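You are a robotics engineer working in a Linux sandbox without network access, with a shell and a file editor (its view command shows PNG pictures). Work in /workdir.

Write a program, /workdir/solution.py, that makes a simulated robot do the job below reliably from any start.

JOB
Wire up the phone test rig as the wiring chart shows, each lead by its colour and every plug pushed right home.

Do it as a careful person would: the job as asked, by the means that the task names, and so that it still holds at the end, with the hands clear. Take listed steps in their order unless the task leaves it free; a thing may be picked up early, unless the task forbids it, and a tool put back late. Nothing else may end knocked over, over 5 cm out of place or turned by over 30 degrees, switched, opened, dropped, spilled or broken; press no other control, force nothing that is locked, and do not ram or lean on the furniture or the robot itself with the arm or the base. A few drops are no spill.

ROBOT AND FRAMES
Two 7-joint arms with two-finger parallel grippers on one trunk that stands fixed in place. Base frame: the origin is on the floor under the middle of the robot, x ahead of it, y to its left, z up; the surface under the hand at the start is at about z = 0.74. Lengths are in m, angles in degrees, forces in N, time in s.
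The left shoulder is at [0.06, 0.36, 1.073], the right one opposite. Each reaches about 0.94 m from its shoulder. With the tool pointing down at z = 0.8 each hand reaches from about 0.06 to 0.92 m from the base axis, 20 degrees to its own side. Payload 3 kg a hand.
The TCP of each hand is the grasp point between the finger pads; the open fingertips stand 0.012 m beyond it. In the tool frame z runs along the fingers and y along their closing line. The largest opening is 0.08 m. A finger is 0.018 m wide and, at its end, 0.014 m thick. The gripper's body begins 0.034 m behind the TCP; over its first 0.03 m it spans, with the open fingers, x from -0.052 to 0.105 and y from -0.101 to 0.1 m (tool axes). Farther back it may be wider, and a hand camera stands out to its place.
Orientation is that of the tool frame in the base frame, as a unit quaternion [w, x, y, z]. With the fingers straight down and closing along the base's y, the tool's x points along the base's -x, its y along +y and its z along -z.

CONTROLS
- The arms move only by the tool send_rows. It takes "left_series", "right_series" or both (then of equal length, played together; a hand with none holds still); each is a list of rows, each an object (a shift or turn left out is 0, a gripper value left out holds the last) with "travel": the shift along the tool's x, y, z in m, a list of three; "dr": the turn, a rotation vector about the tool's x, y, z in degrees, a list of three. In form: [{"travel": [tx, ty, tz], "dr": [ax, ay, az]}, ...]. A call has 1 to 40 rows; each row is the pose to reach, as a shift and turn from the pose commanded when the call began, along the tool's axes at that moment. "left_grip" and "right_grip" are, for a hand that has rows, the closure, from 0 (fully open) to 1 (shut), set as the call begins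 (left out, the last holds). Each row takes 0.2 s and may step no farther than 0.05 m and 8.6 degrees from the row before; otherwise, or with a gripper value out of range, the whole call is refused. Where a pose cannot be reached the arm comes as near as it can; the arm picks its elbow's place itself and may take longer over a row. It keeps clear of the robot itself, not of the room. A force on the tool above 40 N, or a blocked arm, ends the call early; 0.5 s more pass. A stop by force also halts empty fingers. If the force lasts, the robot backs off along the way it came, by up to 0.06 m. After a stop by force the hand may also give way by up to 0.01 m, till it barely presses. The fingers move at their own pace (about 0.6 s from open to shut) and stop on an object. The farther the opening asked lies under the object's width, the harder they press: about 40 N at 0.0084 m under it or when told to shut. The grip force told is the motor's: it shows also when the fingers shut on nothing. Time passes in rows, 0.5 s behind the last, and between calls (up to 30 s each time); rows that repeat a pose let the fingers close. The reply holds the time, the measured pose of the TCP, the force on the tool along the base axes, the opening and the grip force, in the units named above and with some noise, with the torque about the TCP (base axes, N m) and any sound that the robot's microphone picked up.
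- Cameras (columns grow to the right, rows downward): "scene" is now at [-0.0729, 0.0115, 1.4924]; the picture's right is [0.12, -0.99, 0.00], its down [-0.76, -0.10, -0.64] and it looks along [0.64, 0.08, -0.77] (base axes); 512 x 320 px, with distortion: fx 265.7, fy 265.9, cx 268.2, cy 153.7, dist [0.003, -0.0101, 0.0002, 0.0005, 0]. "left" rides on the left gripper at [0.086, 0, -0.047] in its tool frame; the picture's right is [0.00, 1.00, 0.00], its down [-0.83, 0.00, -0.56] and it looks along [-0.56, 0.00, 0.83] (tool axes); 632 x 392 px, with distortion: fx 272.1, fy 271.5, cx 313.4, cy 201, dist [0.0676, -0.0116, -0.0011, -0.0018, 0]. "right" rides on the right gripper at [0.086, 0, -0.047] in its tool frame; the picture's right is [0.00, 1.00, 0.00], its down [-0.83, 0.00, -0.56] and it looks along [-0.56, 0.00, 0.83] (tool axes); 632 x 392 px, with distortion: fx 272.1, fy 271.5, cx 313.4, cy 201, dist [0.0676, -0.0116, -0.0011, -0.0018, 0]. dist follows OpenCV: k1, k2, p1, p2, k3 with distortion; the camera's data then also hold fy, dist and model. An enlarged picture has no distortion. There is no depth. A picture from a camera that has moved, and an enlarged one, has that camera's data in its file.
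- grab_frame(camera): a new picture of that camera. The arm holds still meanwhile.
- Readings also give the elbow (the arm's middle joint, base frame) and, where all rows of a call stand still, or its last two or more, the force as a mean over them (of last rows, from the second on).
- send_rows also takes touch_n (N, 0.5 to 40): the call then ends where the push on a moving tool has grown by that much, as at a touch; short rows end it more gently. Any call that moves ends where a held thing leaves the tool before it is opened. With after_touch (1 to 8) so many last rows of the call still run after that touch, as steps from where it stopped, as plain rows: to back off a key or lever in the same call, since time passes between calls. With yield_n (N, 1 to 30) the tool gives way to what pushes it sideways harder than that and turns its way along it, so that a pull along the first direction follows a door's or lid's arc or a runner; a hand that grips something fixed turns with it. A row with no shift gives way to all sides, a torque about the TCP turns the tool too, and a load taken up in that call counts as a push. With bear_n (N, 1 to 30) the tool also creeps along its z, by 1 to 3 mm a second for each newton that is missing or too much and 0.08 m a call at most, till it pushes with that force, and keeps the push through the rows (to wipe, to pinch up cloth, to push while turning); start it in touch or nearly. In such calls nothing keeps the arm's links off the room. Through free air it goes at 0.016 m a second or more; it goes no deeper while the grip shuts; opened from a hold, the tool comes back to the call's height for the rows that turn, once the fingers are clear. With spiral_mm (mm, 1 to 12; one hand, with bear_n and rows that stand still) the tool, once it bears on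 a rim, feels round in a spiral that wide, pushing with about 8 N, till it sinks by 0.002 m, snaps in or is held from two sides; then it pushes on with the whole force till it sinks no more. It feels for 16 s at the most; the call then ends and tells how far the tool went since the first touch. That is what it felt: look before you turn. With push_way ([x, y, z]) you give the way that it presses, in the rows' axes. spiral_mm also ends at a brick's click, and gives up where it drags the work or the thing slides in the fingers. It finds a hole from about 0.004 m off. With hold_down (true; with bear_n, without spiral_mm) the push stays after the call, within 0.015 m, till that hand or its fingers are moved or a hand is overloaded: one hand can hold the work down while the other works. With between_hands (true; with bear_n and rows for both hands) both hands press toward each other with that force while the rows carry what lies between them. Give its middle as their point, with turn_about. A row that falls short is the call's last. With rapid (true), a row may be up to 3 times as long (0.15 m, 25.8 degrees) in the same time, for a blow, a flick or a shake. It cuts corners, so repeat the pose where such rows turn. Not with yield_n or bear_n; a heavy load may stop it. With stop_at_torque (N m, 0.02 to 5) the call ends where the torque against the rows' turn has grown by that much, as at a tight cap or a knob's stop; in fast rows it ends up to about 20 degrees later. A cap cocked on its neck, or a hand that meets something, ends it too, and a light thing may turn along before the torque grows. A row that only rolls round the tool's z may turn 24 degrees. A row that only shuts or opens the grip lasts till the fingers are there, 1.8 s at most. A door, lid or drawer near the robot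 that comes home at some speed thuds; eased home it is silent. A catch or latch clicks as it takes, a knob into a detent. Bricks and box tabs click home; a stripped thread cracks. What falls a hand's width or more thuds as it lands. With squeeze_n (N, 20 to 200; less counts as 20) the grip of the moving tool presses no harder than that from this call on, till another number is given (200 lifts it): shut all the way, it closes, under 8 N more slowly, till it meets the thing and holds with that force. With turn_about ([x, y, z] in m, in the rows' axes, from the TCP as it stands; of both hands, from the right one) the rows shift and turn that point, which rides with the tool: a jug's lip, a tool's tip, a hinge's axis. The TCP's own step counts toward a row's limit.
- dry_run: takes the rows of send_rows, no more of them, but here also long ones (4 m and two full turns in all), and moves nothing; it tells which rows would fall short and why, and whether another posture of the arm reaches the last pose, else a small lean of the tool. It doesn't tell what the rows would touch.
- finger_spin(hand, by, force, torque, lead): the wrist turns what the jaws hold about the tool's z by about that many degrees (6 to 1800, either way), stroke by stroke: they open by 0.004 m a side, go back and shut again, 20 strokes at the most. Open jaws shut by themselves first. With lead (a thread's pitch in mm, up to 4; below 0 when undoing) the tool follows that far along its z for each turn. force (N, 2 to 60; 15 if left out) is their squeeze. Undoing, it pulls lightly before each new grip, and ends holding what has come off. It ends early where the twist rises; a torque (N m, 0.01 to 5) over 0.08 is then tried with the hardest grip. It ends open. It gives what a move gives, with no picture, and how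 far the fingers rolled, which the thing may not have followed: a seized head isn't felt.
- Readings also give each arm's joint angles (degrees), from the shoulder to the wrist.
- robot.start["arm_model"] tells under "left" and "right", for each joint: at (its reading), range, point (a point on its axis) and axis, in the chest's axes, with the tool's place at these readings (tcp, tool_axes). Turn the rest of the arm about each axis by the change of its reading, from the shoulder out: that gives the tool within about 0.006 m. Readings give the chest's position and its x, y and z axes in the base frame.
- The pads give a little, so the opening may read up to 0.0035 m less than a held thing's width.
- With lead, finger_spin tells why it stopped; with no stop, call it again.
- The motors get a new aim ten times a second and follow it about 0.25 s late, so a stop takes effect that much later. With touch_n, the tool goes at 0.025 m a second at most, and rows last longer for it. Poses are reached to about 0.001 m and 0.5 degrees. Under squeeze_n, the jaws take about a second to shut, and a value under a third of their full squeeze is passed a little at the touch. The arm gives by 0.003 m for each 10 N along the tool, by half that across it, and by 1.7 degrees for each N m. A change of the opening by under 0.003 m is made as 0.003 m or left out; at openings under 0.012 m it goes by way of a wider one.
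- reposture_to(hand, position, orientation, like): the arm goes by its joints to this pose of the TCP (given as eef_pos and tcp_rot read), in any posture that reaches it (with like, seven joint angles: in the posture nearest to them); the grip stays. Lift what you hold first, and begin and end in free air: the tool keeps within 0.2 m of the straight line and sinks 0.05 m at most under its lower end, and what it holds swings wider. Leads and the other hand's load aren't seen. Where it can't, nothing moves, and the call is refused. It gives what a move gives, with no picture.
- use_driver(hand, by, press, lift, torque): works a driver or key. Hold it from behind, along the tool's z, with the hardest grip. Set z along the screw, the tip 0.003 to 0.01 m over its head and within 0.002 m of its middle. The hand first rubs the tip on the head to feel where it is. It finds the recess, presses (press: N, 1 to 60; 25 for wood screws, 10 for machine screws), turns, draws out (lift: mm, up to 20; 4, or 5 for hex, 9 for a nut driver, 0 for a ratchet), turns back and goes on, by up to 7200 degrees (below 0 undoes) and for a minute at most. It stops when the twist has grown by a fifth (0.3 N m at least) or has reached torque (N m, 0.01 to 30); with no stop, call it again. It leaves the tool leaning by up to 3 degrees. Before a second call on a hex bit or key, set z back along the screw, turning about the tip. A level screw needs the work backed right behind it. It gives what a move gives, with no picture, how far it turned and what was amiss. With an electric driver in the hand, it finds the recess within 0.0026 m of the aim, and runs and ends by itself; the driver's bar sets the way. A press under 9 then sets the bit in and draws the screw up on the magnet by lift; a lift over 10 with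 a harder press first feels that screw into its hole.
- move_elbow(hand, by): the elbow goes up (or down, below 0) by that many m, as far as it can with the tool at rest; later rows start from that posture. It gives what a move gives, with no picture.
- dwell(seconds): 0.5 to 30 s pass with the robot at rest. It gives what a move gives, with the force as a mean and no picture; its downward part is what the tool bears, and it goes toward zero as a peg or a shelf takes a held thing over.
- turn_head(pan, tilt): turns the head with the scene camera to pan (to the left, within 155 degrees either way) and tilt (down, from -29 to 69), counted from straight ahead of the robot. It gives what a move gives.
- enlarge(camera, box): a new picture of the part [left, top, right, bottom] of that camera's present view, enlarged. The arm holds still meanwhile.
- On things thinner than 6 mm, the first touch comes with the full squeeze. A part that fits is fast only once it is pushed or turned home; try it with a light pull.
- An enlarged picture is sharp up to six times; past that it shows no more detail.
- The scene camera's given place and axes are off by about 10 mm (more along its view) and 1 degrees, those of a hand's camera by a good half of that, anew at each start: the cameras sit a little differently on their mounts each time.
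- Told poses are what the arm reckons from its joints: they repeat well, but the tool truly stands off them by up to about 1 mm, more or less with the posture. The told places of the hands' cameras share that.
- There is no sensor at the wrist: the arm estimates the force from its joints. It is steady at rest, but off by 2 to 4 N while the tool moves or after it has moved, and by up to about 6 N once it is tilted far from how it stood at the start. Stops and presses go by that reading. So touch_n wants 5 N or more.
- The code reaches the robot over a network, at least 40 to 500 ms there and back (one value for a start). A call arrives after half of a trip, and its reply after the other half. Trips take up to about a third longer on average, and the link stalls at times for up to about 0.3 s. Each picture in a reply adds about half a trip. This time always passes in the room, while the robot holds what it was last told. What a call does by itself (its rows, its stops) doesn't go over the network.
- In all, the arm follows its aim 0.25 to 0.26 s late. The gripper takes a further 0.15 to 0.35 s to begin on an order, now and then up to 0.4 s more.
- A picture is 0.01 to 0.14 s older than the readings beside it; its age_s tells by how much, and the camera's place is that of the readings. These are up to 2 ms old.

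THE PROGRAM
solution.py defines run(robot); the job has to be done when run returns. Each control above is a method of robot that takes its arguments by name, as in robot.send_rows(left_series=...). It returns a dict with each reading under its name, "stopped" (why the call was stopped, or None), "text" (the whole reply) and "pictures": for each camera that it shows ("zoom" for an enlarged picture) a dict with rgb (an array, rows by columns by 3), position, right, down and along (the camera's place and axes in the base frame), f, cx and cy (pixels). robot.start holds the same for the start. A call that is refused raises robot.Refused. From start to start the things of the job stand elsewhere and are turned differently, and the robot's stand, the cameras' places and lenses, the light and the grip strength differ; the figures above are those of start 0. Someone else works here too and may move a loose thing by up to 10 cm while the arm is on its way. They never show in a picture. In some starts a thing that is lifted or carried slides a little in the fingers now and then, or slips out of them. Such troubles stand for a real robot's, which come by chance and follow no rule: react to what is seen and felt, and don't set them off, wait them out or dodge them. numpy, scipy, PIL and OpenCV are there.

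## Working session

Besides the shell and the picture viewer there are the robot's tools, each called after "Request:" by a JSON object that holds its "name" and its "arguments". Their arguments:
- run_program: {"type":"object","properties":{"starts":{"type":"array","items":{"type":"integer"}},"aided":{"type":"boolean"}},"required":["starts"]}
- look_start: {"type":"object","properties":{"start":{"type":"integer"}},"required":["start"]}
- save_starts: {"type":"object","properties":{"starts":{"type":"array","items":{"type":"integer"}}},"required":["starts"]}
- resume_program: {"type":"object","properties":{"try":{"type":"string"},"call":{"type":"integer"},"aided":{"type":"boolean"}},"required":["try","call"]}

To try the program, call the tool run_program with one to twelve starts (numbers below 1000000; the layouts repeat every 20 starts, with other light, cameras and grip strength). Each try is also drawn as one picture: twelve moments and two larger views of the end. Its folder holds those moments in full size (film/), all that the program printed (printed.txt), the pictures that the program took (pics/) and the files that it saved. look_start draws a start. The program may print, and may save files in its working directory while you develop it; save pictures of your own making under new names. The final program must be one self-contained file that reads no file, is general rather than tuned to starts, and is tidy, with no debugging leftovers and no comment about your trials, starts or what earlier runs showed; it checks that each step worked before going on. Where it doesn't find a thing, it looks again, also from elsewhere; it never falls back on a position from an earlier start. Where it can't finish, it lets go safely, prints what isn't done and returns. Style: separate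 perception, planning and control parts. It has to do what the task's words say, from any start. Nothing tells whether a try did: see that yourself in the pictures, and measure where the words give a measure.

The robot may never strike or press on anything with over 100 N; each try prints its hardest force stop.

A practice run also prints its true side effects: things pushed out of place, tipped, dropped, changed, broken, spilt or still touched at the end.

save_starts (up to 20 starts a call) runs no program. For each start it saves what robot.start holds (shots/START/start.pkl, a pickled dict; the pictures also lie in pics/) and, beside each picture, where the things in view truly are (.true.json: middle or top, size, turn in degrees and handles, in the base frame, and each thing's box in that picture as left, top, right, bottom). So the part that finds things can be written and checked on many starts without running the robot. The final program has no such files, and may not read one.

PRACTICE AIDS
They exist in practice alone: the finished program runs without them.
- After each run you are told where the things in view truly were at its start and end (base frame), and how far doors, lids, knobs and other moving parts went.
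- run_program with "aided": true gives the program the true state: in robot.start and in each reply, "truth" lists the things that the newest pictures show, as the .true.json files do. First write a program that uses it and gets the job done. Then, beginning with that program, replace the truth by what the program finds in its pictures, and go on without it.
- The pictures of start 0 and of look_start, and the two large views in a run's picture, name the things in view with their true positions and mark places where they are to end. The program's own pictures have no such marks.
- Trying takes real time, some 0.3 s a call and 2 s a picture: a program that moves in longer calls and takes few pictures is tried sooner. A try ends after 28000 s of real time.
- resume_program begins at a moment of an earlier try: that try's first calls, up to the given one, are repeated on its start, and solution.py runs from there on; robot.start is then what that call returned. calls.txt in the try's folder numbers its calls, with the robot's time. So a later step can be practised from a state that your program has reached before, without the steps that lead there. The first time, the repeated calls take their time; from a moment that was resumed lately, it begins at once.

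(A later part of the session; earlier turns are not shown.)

```bash
cd /workdir && ls && wc -l src/*.py && cat src/50_control.py
```

```text
S.py
__pycache__
an.py
dev.py
devlib.py
devwrap.py
e6.py
e7.py
ed.py
exp1.py
exp2.py
exp3.py
exp4.py
exp5.py
exp6.py
hv.py
kin.py
lay.py
lg.sh
mk.sh
mont.py
p2.py
pics
ps.py
pv.py
runs
shots
show.py
sock.py
solution.py
src
start0
t1.py
t10.py
t11.py
t12.py
t13.py
t14.py
t15.py
t16.py
t17.py
t18.py
t19.py
t2.py
t20.py
t21.py
t22.py
t23.py
t24.py
t25.py
t26.py
t27.py
t28.py
t29.py
t3.py
t4.py
t5.py
t6.py
t7.py
t8.py
t9.py
tmp
   71 src/00_head.py
  139 src/10_geometry.py
  137 src/20_rig.py
   60 src/25_chart.py
  343 src/30_leads.py
   73 src/35_posture.py
  355 src/40_plan.py
  621 src/50_control.py
 1799 total


# ======================================================================
# Control: one arm
# ======================================================================

class Mishap(Exception):
    """A step didn't work; the job goes on from a new look."""


class Arm:
    """Moves one hand to poses in the room, and takes its camera's pictures."""

    def __init__(self, robot, side):
        self.robot, self.side, self.reading = robot, side, robot.start
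        self.kinematics = Kinematics(robot.start, side)
        self.aim = self.pose
        self.mount = self.sockets = None
        self.sounds = []

    @property
    def pose(self):
        w, x, y, z = self.reading[self.side + "_tcp_rot"]
        return Pose(np.array(self.reading[self.side + "_eef_pos"]), Rotation.from_quat([x, y, z, w]).as_matrix())

    @property
    def joints(self):
        return np.array(self.reading[self.side + "_joint angles"])

    @property
    def force(self):
        return np.array(self.reading[self.side + "_contact_force"])

    @property
    def opening(self):
        return self.reading[self.side + "_finger_gap"]

    def play(self, poses, opening=None, **options):
        """Sends the poses as rows; returns why the arm was stopped, if it was."""
        for first in range(0, len(poses), 40):
            part = poses[first:first + 40]
            call = {self.side + "_series": [{"travel": self.aim.local(pose.position).tolist(),
                                             "dr": self.aim.turn_to(pose).tolist()} for pose in part]}
            if opening is not None:
                call[self.side + "_grip"] = float(np.clip(1 - opening / 0.08, 0, 1))
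            try:
                self.reading = self.robot.send_rows(**call, **options)
            except self.robot.Refused as refusal:
                return str(refusal)
            self.aim = part[-1]
            self.sounds += [sound for sound in ("pop", "snap") if sound in str(self.reading.get("heard"))]
            if self.reading["stopped"]:
                self.aim = self.pose
                return self.reading["stopped"]
        return None

    def follow(self, path, opening=None, near=0.0, **options):
        """Goes along the path, and checks that the hand got to its end, or that `near` to it where it was stopped."""
        stopped = self.play(path, opening, **options)
        off = np.linalg.norm(self.pose.position - path[-1].position)
        if off > (near if stopped else 0.012) or np.linalg.norm(self.pose.turn_to(path[-1])) > 4:
            DEBUG("short", at=self.pose.position, goal=path[-1].position, turn=self.pose.turn_to(path[-1]), joints=self.joints, f=self.force)
            raise Mishap(f"the {self.side} hand {'was stopped' if stopped else 'fell short'}")

    def move(self, *goals, opening=None, step=0.045, rest=1):
        self.follow(self.aim.path_to(goals, step) + rest * [goals[-1]], opening)

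    def carry(self, *goals, near=0.0):
        """Moves slowly, and stops where a cable holds the hand back."""
        self.follow(self.aim.path_to(goals, 0.02, 6.0) + [goals[-1]], near=near, touch_n=12)

    def lower(self, goal, opening=None):
        """Comes down on the goal, the last of the way slowly. A cable under the fingers may hold them up a little."""
        above = at_height(goal, min(goal.position[2] + 0.016, self.aim.position[2]))
        self.follow(self.aim.path_to([above], 0.02) + above.path_to([goal], 0.004) + [goal], opening, 0.008, touch_n=12)
        if self.pose.position[2] > goal.position[2] + 0.0015:
            self.move(self.pose)

    def climb(self):
        """Rises out of the cables' reach. Where one has caught on a finger, goes its way till it slips off."""
        for _ in range(8):
            if self.aim.position[2] > FREE_Z - 0.02:
                return
            idle, low = self.force, at_height(self.aim, max(self.aim.position[2], TABLE_Z + 0.13))
            if not self.play(self.aim.path_to([low, at_height(Pose(low.position, attitude()), FREE_Z)], 0.02, 6.0), touch_n=12):
                return
            pull = unit((self.force - idle) * [1, 1, 0])
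            DEBUG("hooked", at=self.pose.position, f=self.force - idle)
            slack = at_height(self.aim, max(self.aim.position[2] - 0.05, TABLE_Z + 0.125))
            self.play(self.aim.path_to([slack, slack.shifted(0.05 * pull)], 0.02), 0.05, touch_n=12)
        raise Mishap(f"a cable holds the {self.side} hand")

    def settle(self):
        """With nothing pressing on the hand, takes its measured pose for the commanded one where the two have parted."""
        if np.linalg.norm(self.pose.position - self.aim.position) > 0.001 or np.linalg.norm(self.pose.turn_to(self.aim)) > 0.5:
            self.aim = self.pose

    def set_fingers(self, opening):
        self.play(3 * [self.aim], opening)

    def take_posture(self, joints):
        """High above the table, swings the arm to these joint angles."""
        if abs(joints - self.joints).max() < 3:
            return
        goal = self.kinematics.forward(joints)[0]
        x, y, z, w = Rotation.from_matrix(goal.rotation).as_quat()
        try:
            self.reading = self.robot.reposture_to(hand=self.side, position=goal.position.tolist(),
                                                   orientation=[w, x, y, z], like=joints.tolist())
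        except self.robot.Refused as refusal:
            print(f"The {self.side} arm keeps its posture: {refusal}")
        self.aim = self.pose

    def posture_for(self, goals):
        return self.kinematics.best_posture(self.joints, goals)

    def reaches(self, goal):
        joints, _ = self.kinematics.follow(self.joints, self.pose.path_to([goal]))
        return self.kinematics.follow(joints, [goal])[1] > 10

    def look(self, point=None, zoom=1.0):
        """A view from the hand's camera, enlarged round the point if there is one."""
        if point is None:
            return View(self.robot.grab_frame(camera=self.side)["pictures"][self.side], self.mount)
        right, down, along = (self.pose.rotation @ CAMERA_AXES).T
        told = {**self.robot.start["pictures"][self.side],
                "position": self.pose.place(CAMERA_PLACE), "right": right, "down": down, "along": along}
        box = View(told, self.mount).box_round(point, zoom)
        return View(self.robot.enlarge(camera=self.side, box=box)["pictures"]["zoom"], self.mount)

    def fingers(self, margin):
        return [self.pose.place(box_points(*box)) for box in finger_boxes(self.opening, margin)]


# ======================================================================
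# Control: one plug
# ======================================================================

# Where to feel for the socket's mouth, to the left of and above the aim.
PROBES = 0.001 * np.array([[0, 0, 0], [0, 0, 1.4], [0, 0, -1.4], [0, 1.2, 0], [0, -1.2, 0], [0, 0, 2.8]])


class Handling:
    """Takes one end of a lead with one hand, and plugs it in or moves it aside."""

    def __init__(self, arm, k, colour, devices, obstacles, neighbours):
        self.arm, self.socket, self.place, self.colour = arm, SOCKETS[k], arm.sockets[k], colour
        self.kind, self.shape = self.socket.kind, SHAPES[self.socket.kind]
        self.devices, self.obstacles = devices, obstacles
        room = min([abs(other.offset - self.socket.offset) - SHAPES[other.kind].width / 2 for other in neighbours] + [1.0])
        self.loose_fit = float(np.clip(2 * (room - 0.015), self.shape.width + 0.0025, self.shape.width + 0.007))
        self.idle_force, self.earlier_sounds = arm.force, len(arm.sounds)
        # Only a long tip holds its plug in the socket before it has passed the catch.
        self.sticks = self.shape.tip > CATCH + 0.003

    def route(self, goal, lowest=0.0, opening=0.0):
        return self.obstacles.route(self.arm.aim, goal, max(self.arm.opening, opening), lowest)

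    def hover_over(self, pose, opening):
        self.arm.move(*self.route(pose.shifted(HOVER * EZ), pose.position[2] + 2 * HOVER, opening), opening=opening)
        self.arm.settle()

    def aim_anew(self, plug, grasp):
        """The plug as the hand's camera shows it now, and the grasp moved along where it shows clearly."""
        seen = refit_plug(self.arm.look(middle_of(plug), 3), plug)
        shift, ahead = middle_of(seen) - middle_of(plug), heading(plug.yaw)
        DEBUG("hover", d=shift * 1000, yaw=seen.yaw - plug.yaw, q=seen.score)
        if seen.score < 0.5:
            return plug._replace(score=seen.score), grasp
        shift -= 0.7 * (shift @ ahead) * ahead
        return plug._replace(front=plug.front + shift, score=seen.score), grasp._replace(pose=grasp.pose.shifted(shift))

    def sweep_in(self, grasp):
        """Slides the shut fingers in just above the plug and opens them there, which pushes hanging cables aside."""
        above = grasp.pose.shifted((self.shape.height + 0.0025) * EZ)
        self.arm.move(at_height(above, self.arm.aim.position[2]).shifted(grasp.entry), rest=0)
        self.arm.lower(above.shifted(grasp.entry))
        self.arm.carry(at_height(above, self.arm.aim.position[2]))
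        self.arm.set_fingers(grasp.opening)

    def take(self, plug, grasp):
        """Grasps the lead, if it still lies there. Returns the grasp as it was made."""
        arm, by_body, sweeps = self.arm, grasp.width > CABLE_WIDTH, grasp.entry is not None
        self.hover_over(grasp.pose, 0.0 if sweeps else grasp.opening)
        if by_body:
            plug, grasp = self.aim_anew(plug, grasp)
            if plug.score < 0.35:
                raise Mishap(f"the {self.colour} plug is no longer where it was")
        if sweeps:
            self.sweep_in(grasp)
            if by_body:
                plug, grasp = self.aim_anew(plug, grasp)
        arm.lower(grasp.pose, grasp.opening)
        arm.set_fingers(0.0)
        miss = arm.pose.position - grasp.pose.position
        DEBUG("gripped", gap=arm.opening, force=arm.force, err=miss * 1000)
        least, most = (grasp.width - 0.0028, grasp.width + 0.0005) if by_body else (0.0005, 0.012)
        if not least < arm.opening < most:
            arm.set_fingers(grasp.opening)
            raise Mishap(f"the fingers didn't close on the {self.colour} lead alone")
        return grasp._replace(pose=grasp.pose.shifted(miss), reach=grasp.reach - miss @ heading(grasp.yaw))

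    def holds_plug(self):
        return self.arm.opening > self.shape.width - 0.0035

    def check_held(self):
        if not self.holds_plug():
            raise Mishap(f"the {self.colour} plug slipped out of the fingers")

    def lay_down(self, grasp):
        """Puts the lead back where it was taken."""
        self.arm.carry(*self.route(grasp.pose.shifted(0.025 * EZ), self.arm.aim.position[2]), grasp.pose.shifted(0.003 * EZ), near=0.012)
        self.arm.set_fingers(grasp.opening)

    def shift(self, plug, step):
        """Moves the lead aside along the step's way."""
        grasp = self.take(plug, step.grasp)
        try:
            self.arm.carry(*lifting(grasp), *step.way, near=0.012)
        except Mishap:
            self.lay_down(grasp)
            raise
        self.arm.set_fingers(grasp.opening)

    def sight(self, hold, lowest):
        """Holds the plug a little under the socket's line, where one picture shows both. Returns both as seen."""
        arm, below = self.arm, 0.008 if hold.lean > 22 else 0.005
        arm.carry(*self.route(seated_pose(self.place, hold).shifted([-self.shape.tip - 0.018, 0, -below]), lowest))
        arm.settle()
        self.check_held()
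        view = arm.look(held_frame(arm.pose, hold).place([-0.012, 0, 0.001]), 3.5)
        hold = measure_hold(view, arm.pose, self.colour, self.kind, hold)
        if hold is None or not self.devices.lets_push(self.place, hold, self.kind, CATCH + 0.004):
            raise Mishap(f"the {self.colour} plug sits badly in the fingers")
        view.hide(*arm.fingers(0.0008), held_frame(arm.pose, hold).place(body_points(self.shape) * [1, 1.1, 1.1]))
        place = find_socket(view, self.place, self.kind, 0.003, whole=False)
        return self.place if place is None else place, hold

    def snapped(self):
        return self.arm.sounds[self.earlier_sounds:][-1:] == ["snap"]

    def probe(self, seat):
        """Feeds the tip forward till it is held up. Returns how far from home that was."""
        arm, tip = self.arm, self.shape.tip
        arm.move(seat.shifted(-(tip + 0.003) * EX), step=0.005)
        self.check_held()
        arm.aim, self.idle_force = arm.pose, arm.force
        for short in np.r_[np.arange(tip - 0.004, 0.003, -0.003), 0.0015]:
            stopped = arm.play(arm.aim.path_to([seat.shifted(-short * EX)], 0.0015))
            out, push = seat.position[0] - arm.pose.position[0], self.idle_force[0] - arm.force[0]
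            DEBUG("probe", at=(arm.pose.position - seat.position) * 1000, push=push, heard=arm.reading.get("heard"))
            if self.snapped() or stopped or (push > 7 and out > (tip + CATCH) / 2):
                break
        return 0.0 if self.snapped() else out

    def mouths(self, seat, probes):
        """Feels for the socket's mouth round the aim. Yields the seated pose whenever the tip may be in it."""
        arm, tip, outs = self.arm, self.shape.tip, []
        arm.move(seat.shifted(-(tip + 0.008) * EX), step=0.006, rest=0)
        for offset in probes:
            outs.append(self.probe(seat.shifted(offset)))
            if outs[-1] < (tip + CATCH) / 2 or not self.sticks:
                yield seat.shifted(offset)
            arm.move(seat.shifted(offset - (tip + 0.003) * EX), step=0.004, rest=0)
        if self.sticks and min(outs) < np.median(outs) - 0.0012:
            seat = seat.shifted(probes[np.argmin(outs)])
            self.probe(seat)
            yield seat

    def push(self, seat, most):
        """Pushes ever harder till the plug snaps in, up to that force, and keeps the hand on the socket's line."""
        arm = self.arm
        for _ in range(10):
            miss, force = arm.pose.position - seat.position, arm.force - self.idle_force
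            if self.snapped() or -force[0] > most or miss[0] > 0.0025:
                return
            ahead = np.clip((most + 3 + force[0]) / 3000, 0.001, 0.0027)
            aside = np.clip(0.00015 * force[1:] - 0.6 * miss[1:] + [0, 0.1 * ahead], -0.0012, 0.0012)
< truncated lines 351-399 >
...EX, self.devices.second_hold(self.place, self.kind)), self.loose_fit)
        return self.press_home(self.place, out)

    def rise(self):
        self.arm.move(self.arm.aim.shifted([-0.002, 0, 0.012]), self.arm.aim.shifted([-0.004, 0, 0.03]), step=0.012, rest=0)


# ======================================================================
# Control: the job
# ======================================================================

# Where to look down on the table from, one after the other while a plug isn't found: to the left, and back.
VIEWPOINTS = ((0.0, 0.0), (0.11, 0.05), (-0.11, 0.05), (0.0, 0.09))
MOST_STEPS = 44


class Wiring:
    """Knows the rig and what is plugged in, and leads the hands through the job."""

    def __init__(self, robot):
        self.robot = robot
        self.arms = {side: Arm(robot, side) for side in ("left", "right")}
        self.meter = self.colours = self.mates = None
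        self.plugged, self.doubtful, self.tried = set(), set(), []
        self.too_early = np.zeros((len(SOCKETS), len(SOCKETS)))
        self.loose, self.protruding, self.bulky = {}, {}, {side: [] for side in self.arms}
        self.tries = np.zeros(len(SOCKETS), int)
        self.misses = dict.fromkeys(self.arms, 0)

    # ---- moving about

    def devices(self, arm):
        return Obstacles(device_boxes(arm.sockets))

    def obstacles(self, arm, but=None):
        plugs = [plugged_box(arm.sockets[k], SOCKETS[k].kind) for k in self.in_sockets() - {but}]
        return Obstacles(device_boxes(arm.sockets) + self.bulky["left"] + self.bulky["right"]
                         + [standing_box(low, high, high[2]) for low, high in plugs])

    def in_sockets(self):
        return self.plugged | set(self.protruding)

    def fly(self, arm, goal, rest=1):
        """Goes to a pose high above the table, in another posture where the arm has wound itself up."""
        arm.climb()
        try:
            arm.move(goal, rest=rest)
        except Mishap:
            if arm.pose.position[2] < FREE_Z - 0.05:
                raise
            arm.take_posture(arm.kinematics.plain_posture(goal))
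            arm.move(goal, rest=rest)
        arm.settle()

    def park(self, arm):
        self.fly(arm, Pose(np.array([0.40, 0.5 if arm.side == "left" else -0.5, 1.05]), attitude()), rest=0)

    def look_down(self, arm, point=None):
        """Puts the hand's camera above the point, or above its half of the table."""
        if point is None:
            aside, back = VIEWPOINTS[self.misses[arm.side] % len(VIEWPOINTS)]
            point = self.meter + [-0.13 - back, (0.196 if arm.side == "left" else -0.149) + aside, 0]
        place = np.array([min(point[0], self.meter[0] - 0.08), point[1], TABLE_Z + 0.33])
        poses = [camera_pose(place, attitude(0, lean)) for lean in (-25, -15, -5)]
        self.fly(arm, next(filter(arm.reaches, poses), poses[-1]), rest=2)

    # ---- getting to know the rig

    def study_scene(self):
        """Finds the rig and reads the chart, with the head turned anew where that fails."""
        for look in ((), (0, 42), (15, 35), (-15, 35), (0, 30)):
            if look:
                self.robot.turn_head(pan=look[0], tilt=look[1])
            view = View(self.robot.grab_frame(camera="scene")["pictures"]["scene"])
            self.meter = find_meter(view)
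            if self.meter is not None:
                box = view.box_round(chart_place(self.meter), 2.8)
                self.colours = read_chart(View(self.robot.enlarge(camera="scene", box=box)["pictures"]["zoom"]), self.meter)
                if self.colours:
                    self.mates = [next(n for n, other in enumerate(self.colours) if other == colour and n != k)
                                  for k, colour in enumerate(self.colours)]
                    return
        raise Mishap("the rig or its chart wasn't found")

    def calibrate(self, arm):
        """Looks at the sockets from five sides, which tells where they are and how the hand's camera sits."""
        pictures = []
        for offset in (0.155, 0.10, 0.2):
            middle = self.meter + (offset if arm.side == "left" else -offset) * EY
            poses = [looking_at(middle + above * EZ, attitude(yaw, lean), distance) for yaw, lean, distance, above in
                     ((0, 0, 0.2, 0.01), (30, 15, 0.2, 0.01), (0, 32, 0.2, 0.03), (-30, 15, 0.2, 0.01), (0, 15, 0.25, 0.01))]
            self.look_down(arm)
            posture = arm.posture_for(poses)
            if posture is not None:
                arm.take_posture(posture)
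            for pose in poses:
                if not arm.play(arm.aim.path_to([pose]) + 3 * [pose], opening=0.08):
                    pictures.append(arm.look(middle, 1.5).picture)
                arm.settle()
            found = calibrate(pictures, self.meter)
            if found:
                arm.mount, arm.sockets = found
                self.meter = arm.sockets.mean(0) - np.mean([socket.offset for socket in SOCKETS]) * EY
                return
        raise Mishap(f"the {arm.side} hand didn't find the sockets")

    # ---- looking at the leads

    def sockets_of(self, arm):
        return [k for k, socket in enumerate(SOCKETS) if socket.hand == arm.side]

    def plug_of(self, arm, k):
        """The plug for this socket, in it or loose, or None where it isn't known."""
        if k in self.in_sockets():
            return Plug(self.colours[k], SOCKETS[k].kind, arm.sockets[k], 0.0, 1.0)
        return self.loose.get(k)

    def traced(self, arm, table, k):
        """The plug for this socket as found by following the cable from the lead's other plug, or None."""
        mate = self.plug_of(arm, self.mates[k])
        return mate and table.far_end(mate, SOCKETS[k].kind)

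    def table_view(self, arm):
        plugs = [box_points(*plugged_box(arm.sockets[k], SOCKETS[k].kind, 0.002)) for k in self.in_sockets()]
        return arm.look().hide(*arm.fingers(0.002), *plugs)

    def planner(self, arm, table):
        plugged = [self.plug_of(arm, k) for k in self.in_sockets()]
        return Planner(table, self.devices(arm), self.obstacles(arm), arm.posture_for, plugged, self.tried)

    def check_seats(self, arm, sockets):
        """Looks which of these sockets have their plugs home, and in which they only stick."""
        for k in sockets:
            out = measure_seat(arm.look(arm.sockets[k] - 0.015 * EX, 5), self.colours[k], SOCKETS[k].kind, arm.sockets[k])
            self.plugged.discard(k)
            self.protruding.pop(k, None)
            if out is not None and out < 0.0013:
                self.plugged.add(k)
                self.doubtful.discard(k)
            elif out is not None:
                self.protruding[k] = out

    def find_ends(self, arm, table, sockets, closeups):
        """The loose plugs for these sockets of one lead, each made sure of in an enlarged picture."""
        colour, kinds, finds = self.colours[sockets[0]], [SOCKETS[k].kind for k in sockets], []
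        for guess in distinct([plug for kind in dict.fromkeys(kinds) for plug in table.find_plugs(colour, kind)])[:len(sockets) + 2]:
            closeups.append(arm.look(middle_of(guess), 4))
            fits = {kind: fit_as(closeups[-1], guess, kind) for kind in set(kinds)}
            best = max(fits.values(), key=lambda plug: plug.score)
            DEBUG("plug", colour=colour, q={kind: round(fit.score, 2) for kind, fit in fits.items()}, at=best.front[:2], yaw=best.yaw, coarse=guess.score)
            if best.score > 0.55 and not any(overlaps(best, find[0]) for find in finds):
                finds.append([fits[kind] for kind in kinds])
            if len(finds) == len(sockets):
                break
        return {sockets[n]: plug for n, plug in match_ends(finds, arm.sockets[sockets])}

    def note_order(self, arm, table):
        """Notes which plugs had better be taken before this hand's: those of a lead in the way, and those in a lead's loop."""
        planner = self.planner(arm, table)
        self.too_early[self.sockets_of(arm)] = 0
        for k in set(self.sockets_of(arm)) & set(self.loose):
            blockers, ends = planner.blockers(self.loose[k], arm.sockets[k]), [self.loose[k], self.loose.get(self.mates[k])]
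            for n, plug in self.loose.items():
                if plug.colour != self.colours[k] and all(ends) and table.encloses(ends, plug):
                    self.too_early[k, n] = 1.0
                elif n != k and plug.colour in blockers:
                    self.too_early[k, n] = 0.25

    def survey(self, arm):
        """Looks for the plugs of this hand's open sockets, and how they lie to each other."""
        self.look_down(arm)
        if any("pop" in other.sounds for other in self.arms.values()):
            self.doubtful |= self.plugged
        for other in self.arms.values():
            other.sounds.clear()
        self.check_seats(arm, [k for k in self.sockets_of(arm) if k in self.doubtful])
        view, closeups = self.table_view(arm), []
        table = TableMap(view, self.meter)
        if self.misses[arm.side] % len(VIEWPOINTS) == 0:
            self.bulky[arm.side] = [box for corners in table.bulky for box in printer_boxes(*corners)]
        wanted = [k for k in self.sockets_of(arm) if k not in self.in_sockets()]
        self.loose = {k: plug for k, plug in self.loose.items() if k not in self.sockets_of(arm)}
        for colour in dict.fromkeys(self.colours[k] for k in wanted):
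            self.loose.update(self.find_ends(arm, table, [k for k in wanted if self.colours[k] == colour], closeups))
        for k in wanted:
            plug = self.loose.get(k) or self.traced(arm, table, k)
            if plug:
                self.loose[k] = plug
        self.note_order(arm, TableMap(view, self.meter, closeups))
        DEBUG("survey", side=arm.side, loose=sorted(self.loose), early=[(int(a), int(b), float(self.too_early[a, b])) for a, b in np.argwhere(self.too_early)], bulky=[np.round([low[0] - self.meter[0], low[1], high[1]], 3) for low, high in self.bulky[arm.side]])

    def look_closely(self, arm, k):
        """From straight above: the socket's plug, with a score of 0 where only its cable shows clearly, and a planner."""
        plug = self.loose.pop(k)
        self.look_down(arm, middle_of(plug))
        closeup = arm.look(middle_of(plug) - 0.025 * heading(plug.yaw), 2.6)
        table, seen = TableMap(self.table_view(arm), self.meter, [closeup]), refit_plug(closeup, plug)
        DEBUG("close", d=(seen.front - plug.front) * 1000, yaw=seen.yaw - plug.yaw, q=seen.score, was=plug.score)
        if seen.score < (0.5 if plug.score else 0.65):
            seen = self.traced(arm, table, k) or plug._replace(score=0.0)
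            if np.linalg.norm(seen.front - plug.front) > 0.04 or len(table.trace_cable(seen)) < 10:
                raise Mishap(f"the {plug.colour} plug is no longer where it was")
        return seen, self.planner(arm, table)

    # ---- the whole job

    def ranking(self, arm):
        """The open sockets, the one that is best served next first."""
        costs = order_costs(arm.sockets, self.mates, self.loose, self.plugged, arm.side, self.too_early)
        costs += 0.3 * np.maximum(self.tries - 2, 0)
        costs += [-1.0 if k in self.protruding else 2.0 * (k not in self.loose) for k in range(len(SOCKETS))]
        DEBUG("costs", c=costs)
        return [int(k) for k in np.argsort(costs) if k not in self.plugged]

    def serve(self, arm, k):
        """One step towards getting this socket its plug."""
        self.tries[k] += 1
        handling = Handling(arm, k, self.colours[k], self.devices(arm), self.obstacles(arm, k), [SOCKETS[n] for n in self.in_sockets() - {k}])
        if k in self.protruding:
            DEBUG("STEP", k=k, shift=None, again=1)
            home = handling.press_again(self.protruding.pop(k))
        elif k in self.loose:
            plug, planner = self.look_closely(arm, k)
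            mate = self.mates[k]
            step = planner.next_step(plug, arm.sockets[k], self.plug_of(arm, mate), np.sign(k - mate))
            DEBUG("STEP", k=k, shift=step and step.way and step.way[-1].position, grasp=step and tuple(np.round([*step.grasp[1:6], step.grasp.cost], 3)), entry=step and step.grasp.entry, draw=step and np.linalg.norm(step.grasp.draw), bl=step and step.grasp.blockers, at=plug.front)
            if step is None:
                raise Mishap(f"the {self.colours[k]} lead can't be reached")
            arm.take_posture(step.posture)
            self.tried.append(step)
            if step.way:
                handling.shift(plug, step)
                return
            self.doubtful.add(k)
            home = handling.plug_in(plug, step)
        else:
            self.misses[arm.side] += 1
            raise Mishap(f"the plug for the {SOCKETS[k].name} socket wasn't found")
        if home:
            self.plugged.add(k)
            self.doubtful.discard(k)
            self.misses[arm.side] = 0
        handling.rise()

    def let_go(self, arm):
        """Stops pressing and opens the fingers a little."""
        arm.aim = arm.pose
        arm.set_fingers(max(arm.opening + 0.004, 0.016))

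    def change_to(self, arm, side):
        if side != arm.side:
            self.park(arm)
        return self.arms[side]

    def run(self):
        for arm in self.arms.values():
            self.park(arm)
        self.study_scene()
        for side in ("right", "left"):
            arm = self.change_to(arm, side)
            self.calibrate(arm)
            self.survey(arm)
        for count in range(MOST_STEPS):
            try:
                if len(self.plugged) == len(SOCKETS):
                    for side in sorted(self.arms, key=lambda side: side != arm.side):
                        arm = self.change_to(arm, side)
                        self.look_down(arm)
                        self.check_seats(arm, self.sockets_of(arm))
                    if len(self.plugged) == len(SOCKETS):
                        break
                if count:
                    self.survey(arm)
                wanted = self.ranking(arm)
                if wanted and SOCKETS[wanted[0]].hand != arm.side:
                    arm = self.change_to(arm, SOCKETS[wanted[0]].hand)
                    self.survey(arm)
                    wanted = [k for k in self.ranking(arm) if k in self.sockets_of(arm)]
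                if wanted:
                    self.serve(arm, wanted[0])
            except Mishap as mishap:
                print(f"Going on from a new look: {mishap}.")
                DEBUG("MISHAP", what=str(mishap))
                self.let_go(arm)
        self.park(arm)


def run(robot):
    wiring = Wiring(robot)
    try:
        wiring.run()
    except Mishap as mishap:
        print(f"Stopped: {mishap}.")
    missing = [socket.name for k, socket in enumerate(SOCKETS) if k not in wiring.plugged]
    print(f"Not plugged in: {', '.join(missing)}." if missing else "All twelve plugs are home.")
```

```bash
cd /workdir && sed -n 280,345p src/50_control.py; cat src/00_head.py; cat mk.sh
```

```text
                return
            DEBUG("push", at=(arm.pose.position - seat.position) * 1000, push=self.idle_force[0] - arm.force[0], f=arm.force - self.idle_force, heard=arm.reading.get("heard"))

    def insert(self, hold):
        """Gets the held plug into its socket, home or at least to the catch. Returns the socket's place as seen."""
        for lowest, probes in ((CARRY_Z, PROBES[:1]), (0.0, PROBES)):
            place, hold = self.sight(hold, lowest)
            for seat in self.mouths(seated_pose(place, hold), probes):
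                if self.devices.lets_push(place, hold, self.kind) or not self.sticks:
                    self.push(seat, 23 if self.sticks else 26)
                if self.snapped() or self.sticks:
                    return place
        raise Mishap(f"the {self.colour} plug didn't find the {self.socket.name} socket")

    def loosen(self):
        """Stops pushing and opens the fingers, no wider than the plug's neighbours allow."""
        self.arm.play([self.arm.pose.shifted(0.001 * EX)])
        self.arm.set_fingers(self.loose_fit)

    def press_home(self, place, out):
        """With a new grip, which lets the plug right itself in its socket, pushes it home."""
        arm, seat = self.arm, seated_pose(place, self.devices.second_hold(place, self.kind))
        arm.move(seat.shifted(-out * EX), step=0.006, rest=2)
        self.idle_force = arm.force
        arm.set_fingers(0.0)
        DEBUG("regrip", gap=arm.opening)
        self.check_held()
        self.push(seat, 30)
        self.loosen()
        return self.snapped()

    def plug_in(self, plug, step):
        """Takes the plug and pushes it into its socket. Returns whether it snapped in; the fingers are open then."""
        grasp = self.take(plug, step.grasp)
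        hold = hold_for(self.kind, grasp.lean, grasp.reach, grasp.pose.position[2])
        try:
            self.arm.carry(*lifting(grasp))
            place = self.insert(hold)
        except Mishap:
            if self.holds_plug():
                self.lay_down(grasp)
            raise
        self.loosen()
        return self.snapped() or self.press_home(place, CATCH) or self.press_home(place, CATCH / 2)

    def press_again(self, out):
        """Pushes home a plug that stands out of its socket by that much."""
        self.hover_over(seated_pose(self.place - out * EX, self.devices.second_hold(self.place, self.kind)), self.loose_fit)
        return self.press_home(self.place, out)

    def rise(self):
        self.arm.move(self.arm.aim.shifted([-0.002, 0, 0.012]), self.arm.aim.shifted([-0.004, 0, 0.03]), step=0.012, rest=0)


# ======================================================================
# Control: the job
# ======================================================================

# Where to look down on the table from, one after the other while a plug isn't found: to the left, and back.
VIEWPOINTS = ((0.0, 0.0), (0.11, 0.05), (-0.11, 0.05), (0.0, 0.09))
MOST_STEPS = 44


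class Wiring:
    """Knows the rig and what is plugged in, and leads the hands through the job."""

"""Wires up the phone test rig as its wiring chart shows.

The program reads the chart, calibrates each hand's camera on the rig's sockets, and then plugs in one
end of a lead after the other: find it, take it, measure it in the fingers, aim it, push it home.
"""
from collections import namedtuple

import cv2
import numpy as np
from scipy import ndimage
from scipy.optimize import least_squares, linear_sum_assignment
from scipy.spatial.transform import Rotation

# ======================================================================
# The shapes of the things
# ======================================================================

TABLE_Z = 0.74
SOCKET_HEIGHT = 0.0355
METER_HEIGHT = 0.078

# The sockets from left to right, as on the chart; the offset is along the row from the meter's middle.
Socket = namedtuple("Socket", "name kind offset hand")
SOCKETS = [
    Socket("blue phone", "phone", 0.2982, "left"),
    Socket("supply USB", "usb", 0.2176, "left"),
    Socket("supply OUT+", "banana", 0.1658, "left"),
    Socket("supply OUT-", "banana", 0.124, "left"),
    Socket("meter IN+", "banana", 0.0603, "left"),
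    Socket("meter IN-", "banana", 0.0223, "left"),
    Socket("meter USB A", "usb", -0.020, "right"),
    Socket("meter USB B", "usb", -0.060, "right"),
    Socket("red phone", "phone", -0.1488, "right"),
    Socket("red phone jack", "audio", -0.1756, "right"),
    Socket("speaker AUX", "audio", -0.2405, "right"),
    Socket("speaker DC", "power", -0.2825, "right"),
]

# The lines drawn round a socket: (radius,) or (half width, half height).
SOCKET_OUTLINES = {
    "phone": [(0.0053, 0.0023)],
    "usb": [(0.0072, 0.00335)],
    "banana": [(0.0029,), (0.008,)],
    "audio": [(0.0025,)],
    "power": [(0.0035,)],
}

# The devices: right side and left side from the meter's middle, and height.
DEVICES = [(0.256, 0.338, 0.046), (0.098, 0.245, 0.099), (-0.085, 0.080, 0.080),
           (-0.190, -0.107, 0.045), (-0.304, -0.215, 0.106)]

# A plug's body, and the length of the metal tip before it. A plug's place is the middle of its body's front.
Shape = namedtuple("Shape", "length width height tip")
SHAPES = {
    "phone": Shape(0.0258, 0.0129, 0.008, 0.0067),
    "usb": Shape(0.0277, 0.0159, 0.009, 0.0092),
    "banana": Shape(0.030, 0.0108, 0.0108, 0.015),
    "audio": Shape(0.028, 0.0108, 0.0108, 0.014),
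    "power": Shape(0.027, 0.0108, 0.0108, 0.0095),
}
BOOT_LENGTH = 0.009
CABLE_WIDTH, CABLE_LENGTH = 0.004, 0.35

# The slope at which a cable comes down from its socket.
CABLE_DROOP = 0.2

# The leads' colours as log(red / green), log(blue / green); white and black have no tint.
TINTS = {"blue": (-0.34, 0.40), "red": (1.0, -0.08), "yellow": (0.2, -1.2), "green": (-0.7, -0.62)}
COLOURS = [*TINTS, "white", "black"]
MAT_TINT = (-0.03, 0.05)

#!/bin/bash
# dev build: ./mk.sh [extra.py] ; final build: ./mk.sh final
cd /workdir
if [ "$1" = final ]; then cat src/*.py | grep -v '^ *DEBUG(' > solution.py; else cat src/*.py $1 devwrap.py > solution.py; fi
python3 -m py_compile solution.py && wc -l solution.py
```

```bash
cd /workdir && ls runs | tail -30; ls runs/018_start7; grep -n -E "probe|push|seat|STEP|heard" runs/018_start7/out.txt 2>/dev/null | head -5; cat lg.sh; cat p2.py
```

```text
016_start1
016_start10
016_start11
016_start12
016_start13
016_start4
016_start5
016_start6
016_start8
016_start9
017_start1
017_start10
017_start12
017_start13
017_start17
017_start4
017_start5
017_start9
018_start0
018_start10
018_start14
018_start15
018_start16
018_start18
018_start19
018_start2
018_start3
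018_start7
018_start8
018_start9
calls.txt
film
film.png
log0.pkl
log1.pkl
log2.pkl
out.txt
pics
printed.txt
solution.py
23:89s c49 p27 STEP k=5 shift=None grasp=((10.578), (20.0), (0.02), (0.011), (0.02), (6.0)) entry=None draw=0.008 bl=set() at=[0.6803 0.1542 0.7454]
28:114s c59 p29 probe at=[-10.6   0.1   0.2] push=1.1 heard=None
29:115s c60 p29 probe at=[-9.1 -0.1  0.3] push=4.2 heard=None
30:117s c61 p29 probe at=[-6.6 -0.2  0.3] push=6.4 heard=None
31:118s c62 p29 probe at=[-4.2 -0.1  0.1] push=9.2 heard=None
#!/bin/bash
# lg.sh RUN FROM TO : compact log between robot times
awk -v a=${2:-0} -v b=${3:-99999} '{t=$1+0} t>=a && t<=b' runs/$1/out.txt | grep -v -E ' (costs|posture|plug|survey|  >>) ' | sed 's/np.float64//g; s/heard=None//; s/  */ /g; s/\[ /[/g' | cut -c1-${4:-150}
import sys,re
# very short: one token per step
for run in sys.argv[2:]:
    out=[];n=0
    for l in open(f'runs/{run}/out.txt'):
        m=re.search(r'^(\d+)s c(\d+) p(\d+) +(\S+)',l)
        if not m:
            if 'Error' in l: out.append(l.strip())
            continue
        if m[4]=='STEP':
            n+=1
            if n>int(sys.argv[1]): break
            k=re.search(r'k=(\d+)',l)[1]; g=[float(x) for x in re.findall(r'\((-?[\d.]+)\)',l)]
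            e=re.search(r'entry=\[(.*?)\]',l); e=f'~{1000*sum(float(x)**2 for x in e[1].split())**.5:.0f}' if e else ''
            if 'shift=None' in l: out.append(f' {k}{e}'+(f'(c{g[5]:.0f},p{m[3]})' if g and g[5]>=40 else ''))
            else: out.append(f' S{k}{e}(p{m[3]},r{g[2]*1000:.0f},c{g[5]:.0f})')
        elif m[4]=='MISHAP':
            w=l.split('what=')[1]; out.append('!'+next((b for a,b in(('stopped','stop'),('short','reach'),("can't be",'NOSTEP'),('close on','grip'),('badly','bad'),('slipped','slip'),('longer','gone'),('holds','HOLD'),("wasn't",'lost'),('find','miss')) if a in w),'?')+f'[{m[3]}]')
        elif m[4]=='hooked' and out[-1]!='^': out.append('^')
        elif m[4]=='>>' and 'pop' in l: out.append('POP')
        elif m[4]=='>>' and 'its limit' in l: out.append('LIMIT')
        elif m[4]=='finished': out.append(f' | {m[1]}s')
    print(run[4:],''.join(out))
```

```bash
cd /workdir && sed -n 262,282p src/50_control.py; grep -h -E " (push|probe) .*snap" runs/018_*/out.txt | awk '{print}' | sed -E 's/.*(push|probe) at=\[ *(-?[0-9.]+).*push=(-?[0-9.]+).*/\1 \2 \3/' | sort -k2 -n | awk '{printf "%s:%s/%s  ", substr($1,1,2),$2,$3} END {print ""}'; grep -n -B6 -A3 -E "snap" runs/018_start3/out.txt | grep -E "STEP|snap" | cut -c1-170
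```

```text
            if outs[-1] < (tip + CATCH) / 2 or not self.sticks:
                yield seat.shifted(offset)
            arm.move(seat.shifted(offset - (tip + 0.003) * EX), step=0.004, rest=0)
        if self.sticks and min(outs) < np.median(outs) - 0.0012:
            seat = seat.shifted(probes[np.argmin(outs)])
            self.probe(seat)
            yield seat

    def push(self, seat, most):
        """Pushes ever harder till the plug snaps in, up to that force, and keeps the hand on the socket's line."""
        arm = self.arm
        for _ in range(10):
            miss, force = arm.pose.position - seat.position, arm.force - self.idle_force
            if self.snapped() or -force[0] > most or miss[0] > 0.0025:
                return
            ahead = np.clip((most + 3 + force[0]) / 3000, 0.001, 0.0027)
            aside = np.clip(0.00015 * force[1:] - 0.6 * miss[1:] + [0, 0.1 * ahead], -0.0012, 0.0012)
            if arm.play(arm.aim.path_to([arm.aim.shifted([ahead, *aside])], 0.0015)):
                return
            DEBUG("push", at=(arm.pose.position - seat.position) * 1000, push=self.idle_force[0] - arm.force[0], f=arm.force - self.idle_force, heard=arm.reading.get("heard"))

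pu:-2.2/15.8  pu:-1.8/15.3  pu:-1.6/15.3  pu:-1.6/16.5  pu:-1.6/7.5  pu:-1.5/14  pu:-1.3/7.4  pu:-1.3/8.6  pu:-1.2/14.2  pu:-1.1867/9.2  pu:-1.1778/11.8  pu:-1.1329/21.7  pu:-1.0645/10.7  pu:-1.0199/8.3  pu:-0.9485/14.7  pu:-0.8925/11.1  pu:-0.8365/8.2  pu:-0.7734/11.3  pu:-0.7565/10.4  pu:-0.7544/12.8  pu:-0.7053/15.1  pu:-0.6951/11.1  pu:-0.6878/15  pu:-0.6793/11.1  pu:-0.6472/17.6  pu:-0.5523/17.4  pu:-0.5517/11  pu:-0.5337/16.2  pu:-0.5123/11.5  pu:-0.4493/9.9  pu:-0.44/11.7  pu:-0.4238/15.4  pu:-0.4229/11  pu:-0.3874/19.1  pu:-0.3859/10.8  pu:-0.3678/11.7  pu:-0.3586/13.6  pu:-0.3389/10  pu:-0.3106/13  pu:-0.3089/11.1  pu:-0.3083/11.2  pu:-0.2387/10.1  pu:-0.2277/10.4  pu:-0.1981/13.1  pu:-0.1757/12.3  pu:-0.1694/13  pu:-0.1683/15  pu:-0.1653/11.1  pu:-0.1607/11.2  pu:-0.1187/18.1  pu:-0.1071/20  pu:-0.0925/10.2  pu:-0.0807/10.2  pu:-0.0753/8.3  pu:-0.067/16.6  pu:-0.0662/11.2  pu:-0.0551/7.6  pu:-0.0314/12  pu:-0.0124/11.7  pu:0.0425/11.6  pu:0.0433/11.2  pu:0.0678/10.2  pu:0.0817/17.4  pu:0.0871/12.2  pu:0.0881/15.8  pu:0.1136/11.8  pu:0.1398/11.1  pu:0.1508/11.9  pu:0.1509/10  pu:0.1614/11.6  pu:0.1689/13.9  pu:0.1704/16.1  pu:0.1832/18.3  pu:0.1865/10.1  pu:0.1907/10.7  pu:0.2232/12.8  pu:0.2312/19  pu:0.2349/9.2  pu:0.245/11.3  pu:0.2539/9.9  pu:0.2586/8.7  pu:0.2602/10.7  pu:0.2836/15.6  pu:0.2941/11.1  pu:0.3017/9.3  pu:0.3268/11  pu:0.327/12.4  pu:0.3488/10.5  pu:0.3701/18.4  pu:0.4127/15.3  pu:0.4237/9.2  pu:0.463/11.4  pu:0.4639/7.1  pu:0.4918/10.6  pu:0.4943/18.8  pu:0.5385/14.8  pu:0.5622/7.7  pu:0.5658/15.5  pu:0.5668/12.7  pu:0.6012/14.4  pu:0.6049/10.1  pu:0.6284/16.4  pu:0.6549/9.9  pu:0.6707/14  pu:0.7/15.3  pu:0.7097/15.2  pu:0.7107/20.7  pu:0.7122/13.1  pu:0.7148/7.6  pu:0.7433/9.3  pu:0.7435/14.9  pu:0.8247/8.9  pu:0.8587/21.4  pu:0.9082/17  pu:1.0946/17.1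  pu:1.109/8.7  pu:1.1169/18.1  pu:1.1781/12.5  pu:1.1909/8.6  pu:1.3/15.1  pu:1.3/16.5  pu:1.3/9.6  pu:1.4/18.5  pu:1.5/18.2  pu:1.5/7.7  pu:1.6/14  pu:1.6/14.4  pu:1.7/10  pu:1.7/12.1  pu:1.7/12.5  pu:1.7/19  pu:1.9/20.6  pu:2./13.3  pu:2.2/17.1  pu:2.2/20.3  pu:2.3/18.3  pu:2.4/9.5  pu:2.5/16.2  pu:2.6/10.3  pu:2.9/11.8  pu:2.9/20.2  pu:3./9.7  pu:3.1/11.7  pu:3.4/9.3  
43:145s c80 p39   >> stopped=None heard=snap
44:145s c80 p39 push at=[-0.2277  0.2468  0.3027] push=10.4 f=[-10.4   1.9  -0.1] heard=snap
65:191s c110 p49   >> stopped=None heard=snap
66:191s c110 p49 push at=[-0.1071  0.2753  0.1485] push=20 f=[-20.    4.5   1. ] heard=snap
85:240s c138 p58   >> stopped=None heard=snap
86:240s c138 p58 push at=[0.4918 0.288  0.4406] push=10.6 f=[-10.6   2.9   0.7] heard=snap
104:284s c165 p66   >> stopped=None heard=snap
105:284s c165 p66 push at=[-0.2387  0.421   0.0995] push=10.1 f=[-10.1   3.   -0.2] heard=snap
122:339s c196 p74   >> stopped=None heard=snap
123:339s c196 p74 push at=[-1.3 -0.2  0.3] push=8.6 f=[-8.6  0.3  0.6] heard=snap
137:383s c220 p80   >> stopped=None heard=snap
138:383s c220 p80 push at=[ 0.1509 -0.1108  0.3419] push=10 f=[-10.    0.    0.3] heard=snap
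164:446s c260 p92   >> stopped=None heard=snap
165:446s c260 p92 push at=[0.4943 0.156  0.5623] push=18.8 f=[-18.8  -0.6   0.1] heard=snap
186:501s c293 p102   >> stopped=None heard=snap
187:501s c293 p102 push at=[0.1832 0.1356 1.0062] push=18.3 f=[-18.3  -0.3   1. ] heard=snap
206:547s c322 p111   >> stopped=None heard=snap
207:547s c322 p111 push at=[ 0.3268 -0.0308  0.3537] push=11 f=[-11.   -1.5  -0.1] heard=snap
223:590s c347 p119   >> stopped=None heard=snap
224:590s c347 p119 push at=[-0.4229  0.2144  0.0598] push=11 f=[-11.    0.5  -1.1] heard=snap
242:644s c378 p127   >> stopped=None heard=snap
243:644s c378 p127 push at=[-1.1329  0.33    0.2573] push=21.7 f=[-21.7  -0.5   0.2] heard=snap
256:683s c400 p133   >> stopped=None heard=snap
257:683s c400 p133 push at=[-1.2  0.6  0.5] push=14.2 f=[-14.2   0.8   1.5] heard=snap
```

```bash
cd /workdir && cat runs/018_start3/printed.txt | tail -60 | cut -c1-260
```

```text
All twelve plugs are home.
```

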